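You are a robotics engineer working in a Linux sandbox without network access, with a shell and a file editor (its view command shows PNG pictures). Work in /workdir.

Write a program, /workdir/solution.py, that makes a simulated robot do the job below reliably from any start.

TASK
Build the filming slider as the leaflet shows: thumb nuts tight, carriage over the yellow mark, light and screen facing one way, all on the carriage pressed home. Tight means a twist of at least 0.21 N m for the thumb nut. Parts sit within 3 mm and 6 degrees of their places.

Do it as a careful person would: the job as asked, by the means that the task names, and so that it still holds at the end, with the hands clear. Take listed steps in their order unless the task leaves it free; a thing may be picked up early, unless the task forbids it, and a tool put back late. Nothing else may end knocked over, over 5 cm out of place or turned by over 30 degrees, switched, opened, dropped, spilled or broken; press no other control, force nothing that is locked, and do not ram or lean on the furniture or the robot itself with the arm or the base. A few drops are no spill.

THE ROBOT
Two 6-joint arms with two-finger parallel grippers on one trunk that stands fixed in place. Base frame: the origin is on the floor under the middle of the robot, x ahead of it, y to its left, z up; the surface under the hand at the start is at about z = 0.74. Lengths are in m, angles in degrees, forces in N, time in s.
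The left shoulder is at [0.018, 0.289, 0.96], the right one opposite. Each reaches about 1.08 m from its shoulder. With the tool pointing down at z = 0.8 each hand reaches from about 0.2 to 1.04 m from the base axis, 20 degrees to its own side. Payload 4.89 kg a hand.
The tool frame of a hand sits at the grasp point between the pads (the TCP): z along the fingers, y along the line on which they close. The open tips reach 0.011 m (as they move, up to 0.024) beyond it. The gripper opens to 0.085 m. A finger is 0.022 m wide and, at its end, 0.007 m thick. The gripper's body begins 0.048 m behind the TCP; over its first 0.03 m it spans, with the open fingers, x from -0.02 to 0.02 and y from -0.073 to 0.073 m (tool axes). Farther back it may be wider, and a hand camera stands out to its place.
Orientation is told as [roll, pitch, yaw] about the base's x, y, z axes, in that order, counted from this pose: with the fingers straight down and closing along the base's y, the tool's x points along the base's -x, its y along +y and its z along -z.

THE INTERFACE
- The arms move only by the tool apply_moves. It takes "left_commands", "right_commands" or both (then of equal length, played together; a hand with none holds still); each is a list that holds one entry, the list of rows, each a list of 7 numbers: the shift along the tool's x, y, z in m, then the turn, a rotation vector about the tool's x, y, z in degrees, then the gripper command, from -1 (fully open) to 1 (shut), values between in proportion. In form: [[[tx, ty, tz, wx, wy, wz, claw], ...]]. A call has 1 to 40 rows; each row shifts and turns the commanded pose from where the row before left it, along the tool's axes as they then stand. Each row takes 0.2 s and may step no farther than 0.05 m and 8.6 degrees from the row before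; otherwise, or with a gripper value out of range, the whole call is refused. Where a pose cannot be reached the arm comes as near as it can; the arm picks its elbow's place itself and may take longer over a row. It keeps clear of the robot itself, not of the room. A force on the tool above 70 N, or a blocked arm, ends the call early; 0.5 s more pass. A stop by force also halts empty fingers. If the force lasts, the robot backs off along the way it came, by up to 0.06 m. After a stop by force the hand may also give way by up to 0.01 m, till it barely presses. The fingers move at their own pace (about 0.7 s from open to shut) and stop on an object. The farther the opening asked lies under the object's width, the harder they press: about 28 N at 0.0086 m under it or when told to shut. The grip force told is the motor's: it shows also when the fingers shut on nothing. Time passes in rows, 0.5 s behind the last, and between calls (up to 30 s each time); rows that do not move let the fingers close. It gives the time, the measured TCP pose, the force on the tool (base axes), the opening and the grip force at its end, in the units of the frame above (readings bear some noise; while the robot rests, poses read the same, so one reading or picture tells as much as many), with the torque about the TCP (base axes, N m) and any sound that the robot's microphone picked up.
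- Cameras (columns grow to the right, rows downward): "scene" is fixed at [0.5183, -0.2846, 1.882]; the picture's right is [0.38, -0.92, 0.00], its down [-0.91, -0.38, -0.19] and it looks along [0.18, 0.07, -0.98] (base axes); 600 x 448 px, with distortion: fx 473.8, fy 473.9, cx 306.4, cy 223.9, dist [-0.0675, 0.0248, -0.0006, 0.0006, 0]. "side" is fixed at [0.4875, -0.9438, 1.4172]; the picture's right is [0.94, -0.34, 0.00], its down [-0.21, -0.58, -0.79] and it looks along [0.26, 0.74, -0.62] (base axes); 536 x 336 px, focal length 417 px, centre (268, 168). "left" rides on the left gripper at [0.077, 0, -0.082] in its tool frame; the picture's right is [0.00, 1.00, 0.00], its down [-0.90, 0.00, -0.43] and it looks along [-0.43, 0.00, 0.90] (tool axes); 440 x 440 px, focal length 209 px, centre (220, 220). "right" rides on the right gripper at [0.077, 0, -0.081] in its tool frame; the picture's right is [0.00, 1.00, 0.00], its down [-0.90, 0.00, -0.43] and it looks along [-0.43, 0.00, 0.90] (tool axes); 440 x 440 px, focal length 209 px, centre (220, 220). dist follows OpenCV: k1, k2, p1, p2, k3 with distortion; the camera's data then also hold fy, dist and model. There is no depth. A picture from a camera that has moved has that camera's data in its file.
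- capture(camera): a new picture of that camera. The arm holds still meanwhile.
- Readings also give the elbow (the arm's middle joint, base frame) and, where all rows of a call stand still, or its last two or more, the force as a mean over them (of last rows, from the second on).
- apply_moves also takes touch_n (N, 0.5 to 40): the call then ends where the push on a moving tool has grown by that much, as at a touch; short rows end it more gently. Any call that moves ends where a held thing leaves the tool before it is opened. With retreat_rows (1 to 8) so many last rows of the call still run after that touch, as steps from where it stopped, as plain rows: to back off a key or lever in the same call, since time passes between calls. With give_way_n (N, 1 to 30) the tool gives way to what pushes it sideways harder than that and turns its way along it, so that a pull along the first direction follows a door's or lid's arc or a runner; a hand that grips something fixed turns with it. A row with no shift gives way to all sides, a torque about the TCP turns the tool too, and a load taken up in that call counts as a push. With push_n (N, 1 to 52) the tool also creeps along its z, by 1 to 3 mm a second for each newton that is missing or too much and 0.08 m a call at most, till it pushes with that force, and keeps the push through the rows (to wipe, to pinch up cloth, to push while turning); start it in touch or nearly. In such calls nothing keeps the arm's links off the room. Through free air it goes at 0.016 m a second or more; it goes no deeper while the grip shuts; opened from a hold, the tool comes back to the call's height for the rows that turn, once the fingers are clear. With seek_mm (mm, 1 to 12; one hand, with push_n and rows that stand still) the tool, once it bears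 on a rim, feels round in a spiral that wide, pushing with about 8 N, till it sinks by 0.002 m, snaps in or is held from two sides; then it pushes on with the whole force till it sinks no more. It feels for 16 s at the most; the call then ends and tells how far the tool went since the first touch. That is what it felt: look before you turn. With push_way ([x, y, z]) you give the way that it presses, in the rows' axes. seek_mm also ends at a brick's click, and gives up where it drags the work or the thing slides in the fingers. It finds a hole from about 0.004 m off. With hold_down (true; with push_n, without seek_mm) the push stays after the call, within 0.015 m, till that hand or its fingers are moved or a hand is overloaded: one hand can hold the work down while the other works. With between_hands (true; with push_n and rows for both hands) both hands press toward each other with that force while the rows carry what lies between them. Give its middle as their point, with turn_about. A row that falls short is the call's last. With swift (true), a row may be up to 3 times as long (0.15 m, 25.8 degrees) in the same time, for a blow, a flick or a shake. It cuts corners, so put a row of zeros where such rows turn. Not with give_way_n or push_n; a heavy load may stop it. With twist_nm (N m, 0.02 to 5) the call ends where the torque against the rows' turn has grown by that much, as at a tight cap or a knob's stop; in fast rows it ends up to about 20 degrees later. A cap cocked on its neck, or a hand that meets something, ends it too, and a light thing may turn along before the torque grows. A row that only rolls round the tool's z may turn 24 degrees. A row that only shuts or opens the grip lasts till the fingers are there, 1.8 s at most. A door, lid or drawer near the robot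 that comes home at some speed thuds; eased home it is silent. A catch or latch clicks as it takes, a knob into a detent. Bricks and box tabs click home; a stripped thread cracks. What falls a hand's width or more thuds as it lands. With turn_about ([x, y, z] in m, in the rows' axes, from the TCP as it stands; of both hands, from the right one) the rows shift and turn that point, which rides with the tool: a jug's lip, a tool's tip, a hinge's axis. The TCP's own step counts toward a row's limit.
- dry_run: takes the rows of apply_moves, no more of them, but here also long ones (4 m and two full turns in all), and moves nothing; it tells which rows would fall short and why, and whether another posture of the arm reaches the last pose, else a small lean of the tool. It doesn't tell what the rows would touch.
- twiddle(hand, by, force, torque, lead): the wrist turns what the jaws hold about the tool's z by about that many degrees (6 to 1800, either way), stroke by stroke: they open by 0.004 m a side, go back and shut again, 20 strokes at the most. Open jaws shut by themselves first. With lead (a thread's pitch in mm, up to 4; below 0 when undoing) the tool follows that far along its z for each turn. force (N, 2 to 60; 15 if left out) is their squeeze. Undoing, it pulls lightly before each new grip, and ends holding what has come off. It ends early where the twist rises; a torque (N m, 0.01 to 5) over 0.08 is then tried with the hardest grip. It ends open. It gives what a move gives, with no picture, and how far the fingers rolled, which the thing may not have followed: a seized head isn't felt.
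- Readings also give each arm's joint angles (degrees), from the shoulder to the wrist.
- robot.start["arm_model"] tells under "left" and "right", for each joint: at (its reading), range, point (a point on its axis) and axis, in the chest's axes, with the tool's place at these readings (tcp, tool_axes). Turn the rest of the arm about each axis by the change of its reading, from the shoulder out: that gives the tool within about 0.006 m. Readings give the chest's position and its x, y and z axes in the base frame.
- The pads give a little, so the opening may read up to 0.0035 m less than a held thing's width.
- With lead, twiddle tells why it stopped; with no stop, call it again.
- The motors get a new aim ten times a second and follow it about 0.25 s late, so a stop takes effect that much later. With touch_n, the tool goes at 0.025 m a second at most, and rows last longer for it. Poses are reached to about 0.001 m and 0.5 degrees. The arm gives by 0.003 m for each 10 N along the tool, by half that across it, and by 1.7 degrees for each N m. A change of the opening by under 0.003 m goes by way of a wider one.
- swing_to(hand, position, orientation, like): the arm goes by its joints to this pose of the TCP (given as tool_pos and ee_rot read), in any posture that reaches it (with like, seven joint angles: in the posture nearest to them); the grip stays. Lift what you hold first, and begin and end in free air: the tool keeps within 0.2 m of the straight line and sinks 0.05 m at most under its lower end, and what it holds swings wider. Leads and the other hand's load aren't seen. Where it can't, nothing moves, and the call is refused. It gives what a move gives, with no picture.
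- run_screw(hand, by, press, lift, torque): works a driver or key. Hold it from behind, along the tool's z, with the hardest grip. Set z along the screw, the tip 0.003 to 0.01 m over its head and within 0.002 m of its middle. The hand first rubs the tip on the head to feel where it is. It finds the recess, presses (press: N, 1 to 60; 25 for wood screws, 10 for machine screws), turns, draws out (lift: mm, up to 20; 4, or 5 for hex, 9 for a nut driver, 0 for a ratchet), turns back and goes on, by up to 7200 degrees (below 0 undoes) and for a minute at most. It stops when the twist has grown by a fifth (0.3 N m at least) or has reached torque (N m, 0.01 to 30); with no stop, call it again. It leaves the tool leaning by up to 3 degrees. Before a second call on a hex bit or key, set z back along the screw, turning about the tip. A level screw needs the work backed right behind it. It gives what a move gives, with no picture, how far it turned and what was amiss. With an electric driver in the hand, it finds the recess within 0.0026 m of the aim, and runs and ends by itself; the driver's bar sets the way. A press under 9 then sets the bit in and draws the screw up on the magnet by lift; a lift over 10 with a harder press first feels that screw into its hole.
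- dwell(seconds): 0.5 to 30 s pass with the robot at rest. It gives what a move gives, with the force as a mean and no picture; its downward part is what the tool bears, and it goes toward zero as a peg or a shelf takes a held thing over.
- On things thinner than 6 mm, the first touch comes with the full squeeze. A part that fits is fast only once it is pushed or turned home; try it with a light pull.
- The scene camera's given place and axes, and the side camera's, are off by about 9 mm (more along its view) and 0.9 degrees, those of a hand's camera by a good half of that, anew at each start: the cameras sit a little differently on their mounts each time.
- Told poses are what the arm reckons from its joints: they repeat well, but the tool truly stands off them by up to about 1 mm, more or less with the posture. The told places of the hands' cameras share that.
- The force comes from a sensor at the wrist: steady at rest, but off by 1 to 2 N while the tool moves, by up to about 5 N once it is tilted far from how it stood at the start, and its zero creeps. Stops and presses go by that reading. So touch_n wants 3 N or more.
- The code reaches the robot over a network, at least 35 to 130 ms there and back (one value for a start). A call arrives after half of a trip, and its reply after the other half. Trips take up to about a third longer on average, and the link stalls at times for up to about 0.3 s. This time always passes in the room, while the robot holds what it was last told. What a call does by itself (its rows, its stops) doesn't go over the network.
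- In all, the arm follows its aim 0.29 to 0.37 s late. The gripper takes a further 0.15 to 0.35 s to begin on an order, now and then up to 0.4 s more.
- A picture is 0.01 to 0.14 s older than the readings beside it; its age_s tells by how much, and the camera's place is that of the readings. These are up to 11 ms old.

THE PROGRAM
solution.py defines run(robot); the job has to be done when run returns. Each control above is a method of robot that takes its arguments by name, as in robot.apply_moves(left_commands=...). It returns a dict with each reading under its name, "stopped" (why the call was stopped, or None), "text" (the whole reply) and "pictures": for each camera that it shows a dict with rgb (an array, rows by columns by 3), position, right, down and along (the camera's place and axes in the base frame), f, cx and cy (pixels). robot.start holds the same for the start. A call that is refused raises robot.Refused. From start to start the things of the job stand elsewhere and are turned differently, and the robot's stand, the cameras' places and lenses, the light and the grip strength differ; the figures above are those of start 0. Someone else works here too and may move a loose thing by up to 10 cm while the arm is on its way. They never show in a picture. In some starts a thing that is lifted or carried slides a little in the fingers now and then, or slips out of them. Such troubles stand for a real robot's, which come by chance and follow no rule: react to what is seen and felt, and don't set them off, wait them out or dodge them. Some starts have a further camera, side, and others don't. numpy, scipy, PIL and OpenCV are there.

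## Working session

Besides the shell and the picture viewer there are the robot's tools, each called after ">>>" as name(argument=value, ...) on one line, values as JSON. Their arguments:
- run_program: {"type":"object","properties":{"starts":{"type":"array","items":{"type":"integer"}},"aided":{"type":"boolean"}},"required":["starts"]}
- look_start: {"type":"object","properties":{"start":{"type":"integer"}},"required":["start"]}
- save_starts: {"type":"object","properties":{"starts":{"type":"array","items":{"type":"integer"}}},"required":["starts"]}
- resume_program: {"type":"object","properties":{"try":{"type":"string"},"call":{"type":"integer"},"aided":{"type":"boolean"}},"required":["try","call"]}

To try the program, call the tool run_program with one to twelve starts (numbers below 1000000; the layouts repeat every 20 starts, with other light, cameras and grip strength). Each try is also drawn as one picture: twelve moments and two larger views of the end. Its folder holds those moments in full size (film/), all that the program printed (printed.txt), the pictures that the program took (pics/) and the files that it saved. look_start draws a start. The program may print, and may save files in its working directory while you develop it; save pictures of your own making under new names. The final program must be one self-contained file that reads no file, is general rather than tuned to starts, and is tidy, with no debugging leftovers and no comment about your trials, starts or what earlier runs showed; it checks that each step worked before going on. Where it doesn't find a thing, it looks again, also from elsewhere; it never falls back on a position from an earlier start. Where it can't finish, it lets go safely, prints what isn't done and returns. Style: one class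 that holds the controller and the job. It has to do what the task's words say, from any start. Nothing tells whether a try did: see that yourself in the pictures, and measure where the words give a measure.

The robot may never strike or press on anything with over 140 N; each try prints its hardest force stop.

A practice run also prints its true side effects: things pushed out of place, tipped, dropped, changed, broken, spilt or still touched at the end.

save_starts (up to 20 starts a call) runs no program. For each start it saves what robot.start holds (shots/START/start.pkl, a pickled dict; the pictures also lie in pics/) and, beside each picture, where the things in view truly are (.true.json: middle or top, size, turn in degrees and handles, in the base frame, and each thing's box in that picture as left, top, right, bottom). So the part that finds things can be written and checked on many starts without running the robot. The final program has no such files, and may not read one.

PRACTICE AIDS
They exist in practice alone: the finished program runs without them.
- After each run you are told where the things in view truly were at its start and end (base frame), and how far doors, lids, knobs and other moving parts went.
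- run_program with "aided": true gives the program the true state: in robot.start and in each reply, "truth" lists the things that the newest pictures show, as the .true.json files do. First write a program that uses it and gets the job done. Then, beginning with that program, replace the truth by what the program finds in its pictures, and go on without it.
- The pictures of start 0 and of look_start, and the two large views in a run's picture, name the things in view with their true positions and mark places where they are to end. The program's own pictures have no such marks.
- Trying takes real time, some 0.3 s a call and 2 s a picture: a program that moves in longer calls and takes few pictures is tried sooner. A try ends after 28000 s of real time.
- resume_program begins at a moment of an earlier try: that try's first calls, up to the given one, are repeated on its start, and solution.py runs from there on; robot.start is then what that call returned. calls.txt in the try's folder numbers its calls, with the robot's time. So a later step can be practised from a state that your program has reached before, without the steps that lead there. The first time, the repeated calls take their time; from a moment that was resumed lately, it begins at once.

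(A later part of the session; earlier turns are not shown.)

```bash
cd /workdir; cat src/e_job.py | head -520
```

```text
    # ---- knowing where things are

    def survey(self):
        """Finds the bed, calibrates both cameras on it, and finds the leaflet and the parts."""
        self.things = []
        for ahead, aside in ((0.62, 0.24), (0.74, 0.28), (0.5, 0.3)):
            for hand in HANDS:
                self.fly(hand, hand_pose([ahead, aside * SIDE[hand] - 0.07, self.table + 0.33]))
            far = [self.look(hand) for hand in HANDS]
            rating, self.bed.pose = max([(self.find_bed([view]), self.bed.pose) for view in far],
                                        key=itemgetter(0))
            self.note("bed rating", rating)
            if rating > 0.05:
                break
        else:
            raise RuntimeError("the slider bed was not found")
        self.things, near = [self.bed], []
        for hand in HANDS:
            far += self.overview(hand)
            for distance, yaw, lean in ((0.25, -90 * SIDE[hand], 0), (0.24, 0, 20), (0.22, 90 * SIDE[hand], 0)):
                end = carry(self.bed.pose, [-0.13 * SIDE[hand], 0, 0.012])
                near.append(self.look_at(hand, end, distance, yaw, lean))
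        self.calibrate(far, near)
        leaflet = new_thing("leaflet", leaflet_pose(far, self.bed)[1] @ LEAFLET_SLOPE)
        self.settle(far, leaflet)
        self.things += [leaflet, new_thing("prop", leaflet.pose @ inv(LEAFLET_SLOPE))]
        self.lost = [new_thing(name) for name in KIT]
        self.take_stock(far + near)
        self.things += [new_thing(name) for name in HOLDERS.values()]
        self.place_holders()
        spots = [thing.pose[:3, 3] for thing in self.loose(*KIT)] + [carry(leaflet.pose, (0.2 * s, 0, 0)) for s in SIDES]
        self.area = cv2.convexHull(np.float32(spots)[:, :2].copy())

    def overview(self, hand):
        """Views of the hand's half of the table."""
        s = SIDE[hand]
        return [self.look_at(hand, self.bed.pose[:3, 3] + offset, distance, yaw, lean)
                for offset, distance, yaw, lean in (((-0.08, 0.33 * s, 0), 0.33, 40 * s, 0),
                                                    ((0.14, 0.3 * s, 0), 0.37, -20 * s, 0),
                                                    ((0.1, 0.05 * s, 0), 0.42, -10 * s, 12))]

    def find_bed(self, views):
        """Looks for the bed anywhere in the views; its y is to point away from the robot."""
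        rating = self.recognise(views, self.bed)
        if rating:
            self.bed.pose = pose(*self.bed.pose[:3, 3], wrap(yaw_of(self.bed.pose) + 90, 180) - 90)
        return rating

    def calibrate(self, far, near):
        """Finds how the cameras sit on the hands, and the table's height."""
        for hand in HANDS:
            self.mounts[hand] = rough_mount([view for view in far + near if view.hand == hand])
        for view in far + near:
            view.camera = view.told @ self.mounts[view.hand]
            view.open = ~grow(silhouette(view, view.gripper, view.tool), 5)
        self.find_bed(far[:2])
        fit_mounts(far, self.bed, self.mounts, (6, 5, 4, 3, 3))
        fit_mounts(far + near, self.bed, self.mounts, (5, 4, 3, 3, 2, 2, 2) * 2)
        self.table = self.bed.pose[2, 3]
        self.note("calibrated", [edge_match(view, self.bed, [])[0] for view in far + near])
        if min(agreement([view for view in near if view.hand == hand], self.bed, []) for hand in HANDS) < 0.5:
            raise RuntimeError("the cameras could not be calibrated")

    def take_stock(self, views):
        """Finds all things whose place is not known; for those that the views do not show, looks again."""
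        for thing in sorted(self.lost, key=lambda thing: KIT.index(thing.name)):
            if thing.pose is not None:
                self.hunt(views, thing)
            elif self.recognise(views, thing) < 0.3:
                views = views + [self.look_at(hand, self.bed.pose[:3, 3] + (x, 0.45 * SIDE[hand], 0), 0.4,
                                              60 * SIDE[hand]) for hand in HANDS for x in (-0.12, 0.15)]
                if self.recognise(views, thing) < 0.3:
                    raise RuntimeError("the %s was not found" % thing.name)
            self.note("found", thing.name, self.rating(views, thing))
            self.lost = [other for other in self.lost if other is not thing]
            self.things.append(thing)
            if thing.name in PALE_SIDE and self.stands(thing) and facing(views, thing, self.things) < 0:
                thing.pose = thing.pose @ pose(yaw=180)

    def hunt(self, views, thing):
        """Looks for a thing that has fallen or been moved: all over the table, then closely and in any pose."""
        last, step = thing.pose, self.next_step()
        guesses = [last]
        if self.recognise(views, thing, self.rests(thing, FACES)) > 0.12:
            guesses.insert(0, thing.pose)
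        self.note("hunt", thing.name, self.rating(views, thing) if len(guesses) > 1 else 0, thing.pose[:3, 3], last[:3, 3])
        spots = [np.r_[carry(T, thing.shape.middle)[:2], self.table + 0.02] for T in guesses]
        spots.append((spots[-1] + self.bed.pose[:3, 3]) / 2)
        if step and step.name == thing.name and norm((last - step.goal)[:2, 3]) < 0.03:
            guesses += [shifted(step.goal, z=step.travel * share) for share in (0, 0.5, 1)]
            spots.insert(0, carry(step.goal, thing.shape.middle))
        for spot in spots:
            hand, thing.pose = HANDS[int(spot[1] < 0)], last
            heading = self.posture(hand, hand_pose(spot)).heading + 25 * (self.mishaps % 3 - 1)
            close = [self.look_at(hand, spot, 0.24, heading + yaw, lean) for yaw, lean in ((-110, 0), (0, 15), (110, 0))]
            self.locate(close, thing, guesses + fallen_poses(close, thing, self.things, self.table, spot), last)
            self.note("located", self.rating(close, thing), agreement(close, thing, self.things), carry(thing.pose, thing.shape.middle), thing.pose[2, :3], heights(thing.shape, thing.pose).min() - self.table)
            if self.borne_out(close, thing):
                return
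        thing.pose = last
        raise RuntimeError("the %s was not found again" % thing.name)

    def place_holders(self):
        """Puts the rack and the stand where the parts that they hold are."""
        for name, holder in HOLDERS.items():
            poses = [thing.pose for thing in self.loose(name)
                     if self.stands(thing) and thing.pose[2, 3] > self.table + HOLDER_HEIGHT / 2]
            if len(poses) == KIT.count(name):
                self.loose(holder)[0].pose = pose(*np.mean(poses, 0)[:2, 3], self.table, yaw_of(poses[0]))

    def review(self):
        """Looks over the whole table again, and finds what has moved."""
        views = [view for hand in HANDS for view in self.overview(hand)]
        self.restack()
        fit(views, self.built, self.things, (4, 4, 0), (0, 0, 2), self.bed.pose)
        self.note("review bed", agreement(views, self.bed, self.things))
        if agreement(views, self.bed, self.things) < 0.4:
            everything, self.things = self.things, [thing for thing in self.things if not thing.support]
            self.find_bed(views)
            self.things = everything
        self.restack()
        for thing in self.loose(*KIT):
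            self.settle(views, thing)
            self.note("review", thing.name, self.rating(views, thing))
            if self.rating(views, thing) < 0.3 and not self.borne_out(views, thing):
                self.forget(thing)
        self.take_stock(views)
        self.place_holders()

    def loose(self, *names):
        return [thing for thing in self.things if thing.name in names and not thing.support]

    def stands(self, thing):
        """Whether a thing is upright on the table or in its holder."""
        return tilt_of(thing.pose) < 0.5 and thing.pose[2, 3] < self.table + HOLDER_HEIGHT + MM

    def restack(self):
        """Puts the slider's parts, as known, back on their places on the level bed."""
        self.bed.pose = pose(*self.bed.pose[:2, 3], self.table, yaw_of(self.bed.pose))
        for thing in self.built[1:]:
            thing.pose = thing.support.pose @ thing.place

    def part(self, name):
        return next((thing for thing in self.built if thing.name == name), None)

    def next_step(self):
        """The leaflet's step that is due, or None."""
        for name, under, at, travel in STEPS[len(self.built) - 1:]:
            support, place = self.part(under), pose(*MM * np.array(at))
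            return Record(name=name, support=support, place=place, goal=support.pose @ place, travel=travel * MM)
        return None

    def gauge(self, view, support):
        """Fits the slider as a whole, then what rides on the rails, then the support alone."""
        self.restack()
        before = self.bed.pose
        fit([view], self.built, self.things, (2, 2, 0.6), (0.1, 0.1, 0.7), self.bed.pose)
        self.note("bed", untwist(inv(before) @ self.bed.pose), edge_match(view, self.bed, self.things))
        carriage = self.part("carriage")
        if carriage:
            tower = [thing for thing in self.built[1:] if thing is carriage or thing.support is not self.bed]
            fit([view], tower, self.things, (3, 0.4, 0.3), (0.3, 0.2, 0.4), carriage.pose)
            carriage.place[0, 3] = (inv(self.bed.pose) @ carriage.pose)[0, 3]
            self.note("tower", untwist(inv(self.bed.pose) @ carriage.pose))
        if support.support:
            before = support.pose
            fit([view], [support], self.things, (0.5, 0.5, 0.2), (0.2, 0.2, 0.6), support.pose, (3, 2, 2))
            self.note("support", untwist(inv(before) @ support.pose), edge_match(view, support, self.things))
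        shares, counts = np.transpose([edge_match(view, thing, self.things) for thing in self.built])
        self.note("gauge", shares @ counts / counts.sum())
        if shares @ counts < 0.45 * counts.sum():
            raise RuntimeError("the slider is not where it was")

    # ---- choosing a hand and a grip

    @staticmethod
    def overtop(shape, at, T, opening):
        """How far the tool has to rise from T for its fingers to be above a shape at a pose."""
        return heights(shape, at).max() - heights(gripper_shape(round(opening / MM)), T).min() + 0.01

    def practicable(self, at, grasp):
        """Whether a grasp on a thing at a pose leaves the hand upright enough and above the table."""
        T = at @ grasp.pose
        if T[2, 2] > -0.37 or abs(T[2, 1]) > 0.57:
            return False
        return min(heights(body, T).min() - room for body, room in
                   ((HAND_BODY, 0.006), (gripper_shape(round(grasp.width / MM)), 0.001))) > self.table

    def strain(self, hand, thing, at, grasp, rise=None):
        """How awkward it is to hold the thing at a pose and to rise from there; infinite if it cannot be done."""
        if not self.practicable(at, grasp):
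            return np.inf
        T, opening = at @ grasp.pose, grasp.width + GAP
        rise = rise or max(self.overtop(thing.shape, at, T, grasp.width), 0.035) + 0.005
        if not (self.reaches(hand, T) and self.reaches(hand, shifted(T, z=rise))):
            return np.inf
        way = [shifted(T, z=z) for z in np.linspace(0, rise, 4)]
        if not all(self.clear(hand, step, opening, 0.001, [thing]) for step in way):
            return np.inf
        if any(touching(body, step, thing.shape, at, room) for step in way
               for body, room in ((HAND_BODY, 0.012), (gripper_shape(round(opening / MM)), 0))):
            return np.inf
        posture = self.posture(hand, way[-1])
        cramped = not self.clear(hand, T, opening, 0.007, [thing])
        return (5 * cramped + np.abs(hand_angles(T)[1:]).sum() / 2 + (posture.roll / 70) ** 2
                + 8 * ramp(posture.spare, 0.08, 0) + abs(posture.heading) / 30 + 20 * self.misses(hand, T))

    def holds(self, thing, at, grasps, rise=None, among=None):
        """For each hand and key, the easiest grasp on the thing at a pose, with its cost."""
        best = {}
        for grasp, hand in product(grasps, HANDS):
            if among is None or (hand, grasp.key) in among:
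                cost = grasp.cost + self.strain(hand, thing, at, grasp, rise)
                if cost < best.get((hand, grasp.key), (np.inf,))[0]:
                    best[hand, grasp.key] = cost, grasp
        return best

    @staticmethod
    def plan(thing, taking, leaving):
        """The best of the holds that serve at both ends of a way, or None."""
        plans = [Record(thing=thing, hand=key[0], grasp=leaving[key][1], cost=cost + leaving[key][0],
                        turn=grasp.pose @ inv(leaving[key][1].pose))
                 for key, (cost, grasp) in taking.items() if key in leaving]
        return min(plans, key=lambda plan: plan.cost, default=None)

    def free_places(self, thing, near, rest):
        """Poses on the bare table for a thing that lies as rest tells, those closest to a point first."""
        corners = self.area[:, 0]
        spots = np.mgrid[corners[:, 0].min():corners[:, 0].max():0.03, corners[:, 1].min():corners[:, 1].max():0.03]
        for spot in sorted(spots.reshape(2, -1).T, key=lambda spot: norm(spot - near[:2])):
            if cv2.pointPolygonTest(self.area, tuple(map(float, spot)), False) > 0:
                for yaw in range(0, (thing.period or 1) if tilt_of(rest) < 1 else 360, 45):
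                    at = pose(*spot, 0, yaw) @ rest
                    if not any(touching(thing.shape, at, other.shape, other.pose, 0.018)
                               for other in self.things if other is not thing):
                        yield at

    def grasps_for(self, thing, rests):
        """The spare grasps with which a thing can be set down in one of some rests."""
        grasps = spare_grasps(thing.name)
        keys = {grasp.key for grasp in grasps for rest in rests if self.practicable(rest, grasp)}
        return [grasp for grasp in grasps if grasp.key in keys]

    def stop_over(self, thing, near, suits, rest=None, grasps=None):
        """Takes a thing to a free place on the table that suits, and tells whether there was a way to."""
        rest = self.rests(thing, FACES)[0] if rest is None else rest
        grasps = self.grasps_for(thing, [rest]) if grasps is None else grasps
        taking = dict(sorted(self.holds(thing, thing.pose, grasps).items(), key=lambda item: item[1][0])[:40])
        for at in islice(self.free_places(thing, near, rest), 900 * bool(taking)):
            plan = suits(at) and self.plan(thing, taking, self.holds(thing, at, grasps, among=taking))
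            if plan:
                self.note("RELAY", thing.name, plan.hand, hand_angles(thing.pose @ plan.turn @ plan.grasp.pose), hand_angles(at @ plan.grasp.pose), plan.grasp.key, plan.grasp.cost, at[:2, 3], at[2, :3])
                self.pick(plan)
                self.put_down(plan.hand, at)
                return True
        return False

    def turn_over(self, thing):
        """Makes one move that brings a fallen thing nearer to standing, and tells whether there was one.

        It is stood on its underside, or else on one of its ends, or else laid down where there is more room.
        """
        def leads_on(grasps, at):
            return any(self.strain(hand, thing, at, grasp) < 36 for grasp, hand in product(grasps, HANDS))

        middle = carry(thing.pose, thing.shape.middle)
        upright, *ends = self.rests(thing, FACES[[0, 1, 2] if KINDS[thing.name].grips[0].yaw == 0 else [0, 3, 4]])
        as_it_is = shifted(thing.pose, *-middle[:2], self.table - heights(thing.shape, thing.pose).min())
        same = levelled(thing.shape, as_it_is, self.table)
        return (self.stop_over(thing, middle, lambda at: True)
                or any(self.stop_over(thing, middle, partial(leads_on, self.grasps_for(thing, onward)[::3]), rest)
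                       for rest, onward in [(end, [upright]) for end in ends] + [(same, [upright, *ends])])
                or self.stop_over(thing, middle, lambda at: True, as_it_is, level_grasps(thing)))

    def set_upright(self, thing):
        """Brings a fallen thing back onto its underside, on the table, and looks at it after each move."""
        for _ in range(5):
            if self.stands(thing) or not self.turn_over(thing):
                break
            self.forget(thing)
            self.take_stock([])
        if not self.stands(thing):
            raise RuntimeError("the %s cannot be set upright" % thing.name)

    def make_room(self):
        """Moves the parts that the slider would keep the hands from once it has grown tall."""
        tower = new_thing("tower", self.bed.pose)

        def handy(thing, at):
            self.things.append(tower)
            holds = self.holds(thing, at, fitting_grasps(thing.name))
            self.things.pop()
            return bool(holds)

        for thing in self.loose("bar", "light", "microphone", "windscreen"):
            if not handy(thing, thing.pose):
                self.stop_over(thing, carry(self.bed.pose, [0, -0.15, 0]), partial(handy, thing))

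    def fitting_plan(self, name, goal, rise):
        """A plan that takes a loose part of that name to the goal; moves it or a neighbour first if need be."""
        things, grasps = self.loose(name), fitting_grasps(name)

        def direct(thing, at, limit=np.inf):
            plan = self.plan(thing, self.holds(thing, at, grasps, among=leaving), leaving)
            return plan if plan and plan.cost < limit else None

        for _ in range(4):
            leaving = self.holds(things[0], goal, grasps, rise)
            plans = [direct(thing, thing.pose) for thing in things]
            if any(plans):
                return min(filter(None, plans), key=lambda plan: plan.cost)
            least = 2 * min((cost for cost, _ in leaving.values()), default=0)
            moves = [(thing, (thing.pose + goal)[:3, 3] / 2, partial(direct, thing, limit=least + more))
                     for more in (6, 25) for thing in things if leaving]
            spot = (things[0].pose if leaving else goal)[:3, 3]
            moves += [(other, other.pose[:3, 3], lambda at: norm(at[:3, 3] - spot) > 0.2)
                      for other in sorted(self.loose(*KIT), key=lambda other: norm(other.pose[:3, 3] - spot))
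                      if other.name not in (name, *HOLDERS) and norm(other.pose[:3, 3] - spot) < 0.17]
            if not any(self.stop_over(*move) for move in moves):
                break
        raise RuntimeError("no hand can take the %s to its place" % name)

    # ---- taking a part

    def sight(self, view, thing):
        """Fits a loose thing's pose in a view."""
        self.settle([view], thing, 0.004)
        self.note("sight", thing.name, self.rating([view], thing), edge_match(view, thing, self.things))
        if self.rating([view], thing) < 0.15:
            raise RuntimeError("the %s is not where it was" % thing.name)

    def pick(self, plan):
        """Takes a thing from the table and lifts it."""
        hand, thing, grasp = plan.hand, plan.thing, plan.grasp
        thing.pose = thing.pose @ plan.turn

        def above(height):
            return shifted(thing.pose @ grasp.pose, z=height)

        if thing.name in ("rail", *PALE_SIDE) and self.stands(thing):
            heading = self.posture(hand, above(0)).heading
            view = self.look_at(hand, carry(thing.pose, thing.shape.middle), 0.28,
                                heading + wrap(yaw_of(thing.pose) + 90 - heading, 180))
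            self.sight(view, thing)
            if thing.name in PALE_SIDE:
                self.note("facing", facing([view], thing, self.things))
                if facing([view], thing, self.things) < -0.25:
                    thing.pose = thing.pose @ pose(yaw=180)
                    raise RuntimeError("the %s faces the other way" % thing.name)
        over = self.overtop(thing.shape, thing.pose, above(0), grasp.width)
        self.set_opening(hand, FULL_OPENING)
        self.travel(hand, self.drawn_in(hand, above(over + 0.06)))
        self.sight(self.look(hand), thing)
        self.set_opening(hand, grasp.width + GAP)
        self.move(hand, above(over), step=0.015, rest=2)
        self.sight(self.look(hand), thing)
        self.move(hand, above(over - 0.005))
        if self.move(hand, above(0), step=0.005, touch_n=7):
            self.missed[hand].append(above(0))
            raise RuntimeError("the fingers met something beside the %s" % thing.name)
        self.move(hand, above(0))
        self.grip(hand, grasp.width - 0.005 if thing.name == "windscreen" else 0)
        if not -0.004 < self.opening(hand) - grasp.width < 0.003:
            raise RuntimeError("the fingers did not close on the %s" % thing.name)
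        before = thing.pose
        thing.pose = shifted(thing.pose, *(-self.tool(hand)[:3, 1] * (inv(self.tool(hand)) @ above(0))[1, 3]))
        view = self.look(hand)
        self.settle([view], thing)
        self.note("match", edge_match(view, thing, self.things))
        self.note("grasped", self.opening(hand), untwist(inv(before) @ thing.pose), untwist(inv(self.tool(hand) @ inv(grasp.pose)) @ thing.pose))
        self.held[hand] = Record(thing=thing, seat=inv(self.tool(hand)) @ thing.pose, grasp=grasp, origin=thing.pose,
                                 width=self.opening(hand), trace=traced(view, thing, self.things))
        if self.move(hand, shifted(self.tool(hand), z=0.035), step=0.008):
            raise RuntimeError("the %s did not come up" % thing.name)

    def check_hold(self, hand, view):
        """Finds whether the held part sits as it was taken, has sunk in the fingers, or has also turned."""
        held, tool = self.held[hand], self.tool(hand)
        others = [thing for thing in self.things if thing is not held.thing]
        pads = hand_pose(carry(tool, [0, 0, fingertip(held.grasp.width) - 0.005]), hand_angles(tool)[0])
        sunk = [np.r_[0, 0, z * MM, 0, 0, 0] for z in np.arange(2, 24, 2.5)]
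        tipped = [np.r_[x * MM, 0, z * MM, 0, tilt * DEG, 0] for z in (0, 3, 6)
                  for x, tilt in ((-3, 0), (3, 0), (0, -4), (0, 4), (0, -10), (0, 10))]
        best = (-1, None)
        for kicks, shift, turn, doubt in (([], 0.1, 0.1, 0), (sunk, (0.15, 0.15, 3), 0.15, 0.03),
                                          (tipped, (2, 0.3, 3), (0.3, 3, 0.3), 0.2)):
            trace = Record(shape=held.trace, pose=tool @ held.seat)
            score = best_fit([view], trace, others, kicks, shift, turn, pads, (3, 3, 2, 2))
            self.note("hold", score, untwist(inv(pads) @ trace.pose @ inv(held.seat) @ inv(tool) @ pads))
            doubt += 5 * norm((trace.pose - held.thing.pose)[:3, 3])
            if score - doubt > best[0]:
                best = (score - doubt, trace.pose)
                if kicks:
                    self.note("SLID", doubt)
            if score > 0.85:
                break
        held.seat = inv(tool) @ best[1]
        self.follow()

    def let_go(self, hand):
        """Opens the fingers and rises clear of what they held."""
        held, self.held[hand] = self.held[hand], None
        self.grip(hand, held.grasp.width + GAP)
        rise = self.overtop(held.thing.shape, held.thing.pose, self.tool(hand), held.grasp.width) + 0.005
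        self.move(hand, shifted(self.tool(hand), z=rise), step=0.01)
        if self.clear(hand, self.tool(hand), FULL_OPENING, 0.002):
            self.set_opening(hand, FULL_OPENING)
        self.move(hand, self.drawn_in(hand, shifted(self.tool(hand), z=0.04)), step=0.01)

    def put_down(self, hand, at):
        """Sets the held thing down, by touch."""
        held = self.held[hand]

        def above(height):
            return shifted(at @ inv(held.seat), z=height)

        self.travel(hand, self.drawn_in(hand, above(0.05)))
        self.check_hold(hand, self.look(hand))
        self.move(hand, above(0.025), step=0.005, rest=2)
        self.move(hand, above(0.02), step=0.003, rest=1)
        self.sink(hand, 0.026, 0.001, 3.5)
        if held.thing.name == "phone" and held.thing.pose[2, 3] > at[2, 3] + 0.008:
            self.feel_round(hand)
        self.note("put down", untwist(inv(at) @ held.thing.pose))
        held.thing.pose = shifted(at, *(held.thing.pose - at)[:2, 3])
        self.let_go(hand)

    # ---- putting a part on

    def sink(self, hand, depth, step, force):
        """Lowers the hand by the depth, or till it pushes with the force."""
        return self.move(hand, shifted(self.tool(hand), z=-depth), step=step, touch_n=force)

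    def push(self, hand):
        return self.state[hand + "_contact_force"][2]

    def line_up(self, hand, support, place, height):
        """Looks at the held part and its support, and brings the part just over the height above its place.

        Tells whether it got there without touching anything.
        """
        held = self.held[hand]

        def above(gap):
            return shifted(support.pose @ place @ inv(held.seat), z=height + gap)

        for gap in (0.024, 0.008):
            if self.tool(hand)[2, 3] > above(gap)[2, 3] or gap < 0.01:
                if self.move(hand, above(gap), step=0.004, rest=2, touch_n=5):
                    return False
                view = self.look(hand)
                self.check_hold(hand, view)
                self.gauge(view, support)
                self.note("hover", untwist(inv(support.pose @ place) @ held.thing.pose))
        for gap in (0.005, 0.004, 0.003, 0.002):
            step = untwist(inv(self.tool(hand)) @ above(gap))
            gain = 1 if norm(step[:2]) > 0.0015 else 0.6
            if self.move(hand, self.tool(hand) @ twist(step * (gain, gain, 1, 0.6, 0.6, 0.6)), step=0.002, rest=1,
                         touch_n=5):
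                return False
            self.note("near", untwist(inv(support.pose @ place) @ held.thing.pose))
            if norm((inv(support.pose @ place) @ held.thing.pose)[:2, 3]) < 0.0004:
                break
        return True

    def bear_down(self, hand, limit, idle, home):
        """Steps down till the part is home, bears the limit or is found to slide freely."""
        height = self.tool(hand)[2, 3]
        for _ in range(14):
            if home() or self.push(hand) - idle > limit or self.tool(hand)[2, 3] < height - 0.004:
                break
            self.move(hand, shifted(self.tool(hand), z=-limit / 12000), rest=2)

    def feel_round(self, hand):
        """Searches in a small spiral, pushing lightly, for the way down; tells whether the hand sank."""
        height = self.tool(hand)[2, 3]
        self.play(hand, self.still(hand, 3), push_n=9, seek_mm=3, push_way=[float(-c) for c in self.tool(hand)[2, :3]])
        return height - self.tool(hand)[2, 3] > 0.0015

    def put_on(self, hand, step):
        """Brings the held part over its place and slides it home by touch; where it catches, tries beside that."""
        held, heard, sturdy = self.held[hand], len(self.sounds), step.support is self.bed

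        def left():
            return (inv(step.support.pose @ step.place) @ held.thing.pose)[2, 3]

        def home():
            if step.name in LATCHING:
                return "snap" in self.sounds[heard:]
            return self.push(hand) - idle > 1.5 and left() < SLACK.get(step.name, 0.002)

        self.travel(hand, self.drawn_in(hand, shifted(step.goal @ inv(held.seat), z=step.travel + 0.035)))
        height, idle = step.travel, self.push(hand)
        for attempt, nudge in enumerate(NUDGES[:6] if sturdy else NUDGES):
            if self.line_up(hand, step.support, step.place @ pose(*nudge), height):
                idle = self.push(hand)
            for _ in range(6):
                if home():
                    break
                if left() < 0.025 or not self.sink(hand, left() - 0.008, 0.0015, 4):
                    if left() > 0.002:
                        self.sink(hand, left() - 0.0015, 0.0005, 3.5)
                self.note("down", untwist(inv(step.support.pose @ step.place) @ held.thing.pose), self.sounds[heard:])
                self.bear_down(hand, 10 if sturdy else min(5.5 + attempt, 8), idle, home)
                self.note("pressed", home(), self.push(hand) - idle, untwist(inv(step.support.pose @ step.place) @ held.thing.pose), self.sounds[heard:])
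                if not home() and self.push(hand) - idle > 3 and not (sturdy and self.feel_round(hand)):
                    break
            if home():
                return
            self.note("CAUGHT", untwist(inv(step.support.pose @ step.place) @ held.thing.pose), self.sounds[heard:])
            height = float(np.clip(left(), 0, step.travel))
            self.move(hand, shifted(self.tool(hand), z=0.008), step=0.002)
        raise RuntimeError("the %s does not go on" % step.name)

    def tighten(self, hand, step):
        """Turns the held nut down its stud till it is tight; takes it off again if it binds on the way."""
        held, self.held[hand] = self.held[hand], None
        for _ in range(7):
            stop = self.act("twiddle", hand=hand, by=1800, force=15, torque=0.3, lead=1.0)["stopped"] or ""
            if stop:
```

```bash
cd /workdir; sed -n 520,720p src/e_job.py; cat src/z_dev.py
```

```text
            if stop:
                break
        view, held.thing.pose = self.look(hand), step.goal
        self.gauge(view, self.bed)
        held.thing.pose = shifted(self.bed.pose @ step.place, z=0.002)
        kicks = [(0, 0, z * MM, 0, 0, 0) for z in (-3, 3, 6)]
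        best_fit([view], held.thing, self.things, kicks, (0.5, 0.5, 3), 0)
        self.note("tight", stop, untwist(inv(self.bed.pose @ step.place) @ held.thing.pose))
        if "rose to the torque" in stop and held.thing.pose[2, 3] < step.goal[2, 3] + 0.003:
            held.thing.tight = True
            self.held[hand] = held
            return
        for _ in range(7):
            self.act("twiddle", hand=hand, by=-1800, force=25, lead=-1.0)
            if self.opening(hand) < held.width + 0.002:
                self.set_opening(hand, 0)
                self.held[hand] = held
                break
        raise RuntimeError("the nut did not come tight")

    def count_in(self, thing, step):
        """Takes a part to be a piece of the slider."""
        thing.support, thing.place = step.support, step.place
        self.built.append(thing)

    def inspect(self, hand, thing, step):
        """Checks in a picture that a part sits in its place, and counts it in if it does."""
        view = self.look(hand)
        self.count_in(thing, step)
        try:
            self.gauge(view, step.support)
            fit([view], [thing], self.things, 2, 2, thing.pose)
            self.note("placed", thing.name, untwist(inv(step.support.pose @ step.place) @ thing.pose), edge_match(view, thing, self.things))
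            if not sits_at(thing, step.support.pose @ step.place) or edge_match(view, thing, self.things)[0] < 0.45:
                raise RuntimeError("the %s does not sit in its place" % thing.name)
        except RuntimeError:
            if not thing.tight:
                thing.support = None
                self.forget(self.built.pop())
                raise
        self.restack()

    def take_step(self):
        """Does the leaflet's next step."""
        step = self.next_step()
        for thing in self.loose(step.name):
            if sits_at(thing, step.goal):
                self.count_in(thing, step)
                return
        for thing in self.loose(*KIT):
            self.set_upright(thing)
        if step.name == "cradle":
            self.make_room()
        plan = self.fitting_plan(step.name, step.goal, step.travel + 0.025)
        self.note("STEP", step.name, plan.hand, hand_angles(plan.thing.pose @ plan.turn @ plan.grasp.pose), plan.cost)
        self.pick(plan)
        self.put_on(plan.hand, step)
        if step.name == "nut":
            self.tighten(plan.hand, step)
        self.let_go(plan.hand)
        self.inspect(plan.hand, plan.thing, step)

    # ---- the whole job

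    def unlatched(self):
        """How many of the joints on the carriage have not snapped home, or have popped open since."""
        return len(LATCHING) - self.sounds.count("snap") + self.sounds.count("pop")

    def off_mark(self):
        """How far along the rails the carriage is from the yellow mark."""
        return self.part("carriage").place[0, 3]

    def press_home(self, thing):
        """Takes hold of a built part, draws it and the carriage to the mark, and presses it till it snaps."""
        def open_way(hand, grasp):
            way = [thing.pose @ grasp.pose @ pose(z=-back) for back in (0, 0.02, 0.04, 0.08)]
            return all(self.reaches(hand, T) and self.clear(hand, T, grasp.width + 0.016, 0.001, [thing]) for T in way)

        def cost(option):
            hand, grasp = option
            T = thing.pose @ grasp.pose
            return grasp.cost + 20 * abs(grasp.pose[1, 1]) + self.posture(hand, T).roll / 10 + 20 * T[2, 2]

        options = product(HANDS, [grasp for grasp in spare_grasps(thing.name) if self.practicable(thing.pose, grasp)])
        hand, grasp = next((option for option in sorted(options, key=cost) if open_way(*option)), (None, None))
        if not hand:
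            return
        self.note("REGRIP", thing.name, hand, hand_angles(thing.pose @ grasp.pose), grasp.key, grasp.cost)
        self.set_opening(hand, FULL_OPENING)
        self.travel(hand, thing.pose @ grasp.pose @ pose(z=-0.08))
        self.gauge(self.look(hand), thing)
        self.set_opening(hand, grasp.width + 0.016)
        self.move(hand, thing.pose @ grasp.pose @ pose(z=-0.04), step=0.01, rest=2)
        if self.move(hand, thing.pose @ grasp.pose, step=0.004, touch_n=6):
            raise RuntimeError("the fingers met something beside the %s" % thing.name)
        self.move(hand, thing.pose @ grasp.pose)
        idle, unlatched = self.push(hand), self.unlatched()
        self.grip(hand, grasp.width - 0.005 if thing.name == "windscreen" else 0)
        if abs(self.off_mark()) > MM:
            self.move(hand, shifted(thing.pose @ grasp.pose, *-self.off_mark() * self.bed.pose[:3, 0]), step=0.001)
        self.bear_down(hand, 4, idle, lambda: self.unlatched() < max(unlatched, 1))
        self.note("regripped", self.unlatched(), self.push(hand) - idle)
        self.grip(hand, grasp.width + 0.016)
        self.move(hand, self.tool(hand) @ pose(z=-0.08), step=0.01)
        self.gauge(self.look(hand), thing)

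    def faults(self):
        """Looks at the slider from the front and tells what is amiss."""
        middle = carry(self.part("cradle").pose, [0, 0, 0.03])
        view = self.look_at(HANDS[int(middle[1] < 0)], middle, 0.26, yaw_of(self.bed.pose) + 90, 42)
        self.gauge(view, self.bed)
        self.note("final", self.off_mark(), [facing([view], self.part(name), self.things) for name in PALE_SIDE], [edge_match(view, thing, self.things)[0] for thing in self.built])
        checks = {"the carriage is not over the mark": abs(self.off_mark()) > 0.0025,
                  "a part on the carriage is not pressed home": self.unlatched() > 0,
                  "a nut is not tight": not all(thing.tight for thing in self.built if thing.name == "nut"),
                  "light and screen do not face one way":
                      np.prod([facing([view], self.part(name), self.things) for name in PALE_SIDE]) < -0.1}
        return [fault for fault, found in checks.items() if found]

    def finish(self):
        """Checks the built slider, and puts right what can be."""
        for name in (*LATCHING, "riser"):
            if self.unlatched() > 0:
                self.press_home(self.part(name))
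        for _ in range(3):
            faults = self.faults()
            if abs(self.off_mark()) <= 0.0015:
                break
            self.press_home(self.part("riser"))
        return faults

    def free_hands(self):
        """Takes the hands out from among the things, and puts back what they hold."""
        for hand in HANDS:
            if self.held[hand]:
                self.move(hand, self.drawn_in(hand, shifted(self.tool(hand), z=0.09)), step=0.005)
                self.put_down(hand, self.held[hand].origin)
            elif not self.clear(hand, self.tool(hand), FULL_OPENING, 0.022):
                opening = min(self.opening(hand) + GAP, FULL_OPENING)
                self.grip(hand, opening)
                ways = [[self.drawn_in(hand, shifted(self.tool(hand), *far * way)) for far in (0.02, 0.04, 0.06, 0.08)]
                        for way in (np.array([0, 0, 1]), -self.tool(hand)[:3, 2])]
                way = max(ways, key=lambda way: sum(self.clear(hand, T, opening, 0) for T in way))
                self.move(hand, *way, step=0.01)
            self.grip(hand, FULL_OPENING)

    def persist(self, work):
        """Does a piece of work; after a mishap, frees the hands, looks round and tries again."""
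        for attempt in range(ATTEMPTS):
            try:
                if attempt:
                    self.free_hands()
                    if self.area is not None:
                        self.review()
                return work()
            except (RuntimeError, self.robot.Refused) as mishap:
                print("Mishap:", mishap)
                self.mishaps += 1
                self.note("MISHAP", mishap)
                self.checkpoint()
        raise RuntimeError("gave up after %d attempts" % ATTEMPTS)

    def withdraw(self):
        """Leaves both hands empty, open and clear of the work."""
        for hand in HANDS:
            try:
                self.free_hands()
                self.fly(hand, self.home(hand))
            except (RuntimeError, self.robot.Refused) as mishap:
                print("Mishap:", mishap)
                held, self.held[hand] = self.held[hand], None
                if held:
                    self.sink(hand, self.tool(hand)[2, 3] - self.table, 0.004, 4)
                self.grip(hand, FULL_OPENING)
                self.move(hand, shifted(self.tool(hand), z=0.15), step=0.01, touch_n=10)

    def build(self):
        """Does the whole job and tells how it went."""
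        try:
            if not self.things:
                self.persist(self.survey)
            while self.next_step():
                self.checkpoint()
                self.persist(self.take_step)
            self.checkpoint()
            faults = self.persist(self.finish)
        except RuntimeError as reason:
            missing = [name for name, *_ in STEPS[len(self.built) - 1:]]
            faults = [str(reason), "still to put on: " + ", ".join(missing) if missing else "the last check is missing"]
        self.withdraw()
        print("Not done: " + "; ".join(faults) if faults else "The slider is built.")


def _fmt(a):
    if isinstance(a, np.ndarray) and a.shape == (6,):
        return "[%.2f %.2f %.2f | %.2f %.2f %.2f]" % (*(a[:3] * 1000), *(a[3:] / DEG))
    if isinstance(a, (float, np.floating)):
        return "%.4g" % a
    if isinstance(a, (tuple, list, np.ndarray)):
        return "(" + " ".join(_fmt(x) for x in a) + ")"
    return str(a)


class Dev(SliderBuilder):
    def __init__(self, robot):
        import pickle, base64
        saved = pickle.loads(base64.b64decode(RESUME)) if RESUME and "arm_model" not in robot.start or RESUME and robot.start["clock"] > 1 else None
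        if saved:
            robot.start["arm_model"] = saved["arm_model"]
        super().__init__(robot)
        self.arm_model = robot.start["arm_model"]
        self.states = {}
        self.logf = open("log.txt", "w")
        self.calls = 0
        self.pending = []
        self.record = []
        if saved:
            self.lost = []
            self.__dict__.update(saved)
            self.things += self.lost
            for t in self.things:
                t.shape = KINDS[t.name].shape
            for t, step in zip(self.built[1:], STEPS):
                t.place[2, 3] = step[2][2] * MM
            self.things = self.things[:len(self.things) - len(self.lost)]
            self.resumed = True

    def checkpoint(self):
        import pickle
        if STOP is not None and len(self.built) > STOP:
            raise KeyboardInterrupt
        every = self.things + self.lost + [self.bed]
        every = [t for t in every if t.name != "junk"]
        shapes = [t.shape for t in every]
        for t in every:
            t.shape = None
        keep = {k: v for k, v in self.__dict__.items() if k not in ("robot", "state", "logf", "pending", "record", "states")}
        self.states[self.calls] = pickle.dumps(keep)
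        for t, shape in zip(every, shapes):
            t.shape = shape
        self.note("CHECKPOINT", self.calls)

    def line_up(self, hand, *a):
        free = super().line_up(hand, *a)
        if BIAS:
            b = BIAS.pop(0)
            self.move(hand, shifted(self.tool(hand), b[0] * MM, b[1] * MM), rest=1)
        return free

    def fly(self, hand, goal):
        held = self.held[hand]
        if not (held and getattr(self, "armed", None) is not None):
            return super().fly(hand, goal)
        fraction, self.armed = self.armed, None
        poses = []
        for leg in self.route(hand, goal):
            if norm(untwist(inv(leg[0]) @ leg[-1])) > 0.002:
                poses += leg[2:-1:2] + [leg[-1]] * 2
        rows = self.rows(hand, poses + [goal], 0.045)[:40]
        k = max(int(fraction * len(rows)) - 2, 0)
        self.set_opening(hand, held.width + 0.02)
        rows = rows[:k] + [row[:6] + [self.claw[hand]] for row in rows[k:k + 5]]
        self.play(hand, rows)
        self.note("DROPPED", held.thing.name, fraction, k, len(rows), held.thing.pose[:3, 3])
        self.held[hand] = None
        self.forget(held.thing)
        raise RuntimeError("dropped the " + held.thing.name)

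    def put_on(self, hand, *a):
        name = self.held[hand].thing.name
        if DROP and name in DROP:
            self.armed = DROP.pop(name)
        return super().put_on(hand, *a)

    def drop_test(self):
        import random, traceback
        self.persist(self.survey)
        goals, T = {}, {"bed": self.bed.pose}
        for name, under, at, travel in STEPS:
            T[name] = T[under] @ pose(*MM * np.array(at))
            goals[name] = (T[name], travel * MM)
        names = random.sample(TEST[0], TEST[1])
        for name in names:
            self.note("TEST", name)
            try:
                goal, travel = goals[name]
                plan = self.fitting_plan(name, goal, travel + 0.02)
                self.pick(plan)
                self.armed = random.uniform(0.15, 1.0)
                self.travel(plan.hand, self.drawn_in(plan.hand, shifted(goal @ inv(self.held[plan.hand].seat), z=travel + 0.03)))
            except RuntimeError as e:
                self.note("MISHAP", e)
            ok = False
            for attempt in range(3):
                try:
                    self.free_hands()
                    self.checkpoint()
                    self.review()
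                    for thing in self.loose(*KIT):
                        if not self.stands(thing):
                            self.checkpoint()
                            self.set_upright(thing)
                            self.sight(self.look_at(HANDS[int(thing.pose[1, 3] < 0)], thing.pose[:3, 3], 0.22, 0), thing)
                    ok = True
                    break
                except (RuntimeError, self.robot.Refused) as e:
                    self.note("MISHAP", e)
            self.note("RESULT", name, ok, attempt)
            print(name, ok, attempt)
            if not ok:
                self.free_hands()
                self.lost = []
                for thing in self.loose(*KIT):
                    if not self.stands(thing):
                        thing.name = "junk"

    def note(self, *a):
        self.logf.write(" ".join(_fmt(x) for x in a) + "\n")
        self.logf.flush()

    def flush(self):
        for n, v in self.pending:
            self.record.append(dict(n=n, hand=v.hand, told=v.told, camera=v.camera, tool=v.tool, f=v.f, centre=v.centre,
                                    opening=v.opening, held=v.held,
                                    things=[(t.name, t.pose.copy()) for t in self.things if t.pose is not None]))
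        self.pending = []

    def act(self, control, **arguments):
        self.flush()
        self.calls += 1
        try:
            return super().act(control, **arguments)
        finally:
            self.logcall(control, arguments)

    def logcall(self, control, arguments):
        s = self.state
        if control == "capture":
            self.note("   #%d" % self.calls, "look", arguments["camera"], "HEARD" if "heard" in s["text"] else "")
            return
        hand = arguments.get("hand") or ("left" if "left_commands" in arguments else "right")
        rows = arguments.get(hand + "_commands", [[]])[0]
        extra = {k: v for k, v in arguments.items() if not k.endswith("_commands") and k not in ("hand", "push_way")}
        self.note("   #%d" % self.calls, "%.1f" % s["clock"], control[:5], hand[0], len(rows), extra or "", s[hand + "_tool_pos"], "F",
                  s[hand + "_contact_force"], "T", s[hand + "_torque"], "w", s[hand + "_grip_width"], s[hand + "_finger_force"],
                  (s["stopped"] or "")[:150 if control != "apply_moves" else 70])
        odd = ""
        lines = [l for l in s["text"].split("\n") if not l.startswith(("left", "right", "chest", "clock", "stopped in row", "hardest"))]
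        if odd or lines:
            self.note("      >", odd, lines)

    def look(self, hand):
        v = super().look(hand)
        v.opening = self.opening(hand)
        v.held = self.held[hand].thing.name if self.held[hand] else None
        self.pending.append((self.calls, v))
        return v


def run(robot):
    import pickle, traceback, time
    b = Dev(robot)
    t0 = time.process_time()
    try:
        b.drop_test() if TEST else b.build()
    except (Exception, KeyboardInterrupt):
        print(traceback.format_exc()[-300:])
        b.note(traceback.format_exc())
    finally:
        b.flush()
        print("built", len(b.built) - 1, "calls", b.calls, "cpu %.0f" % (time.process_time() - t0), b.sounds)
        pickle.dump(dict(views=b.record, mounts=b.mounts, table=b.table, states=b.states), open("record.pkl", "wb"))
```

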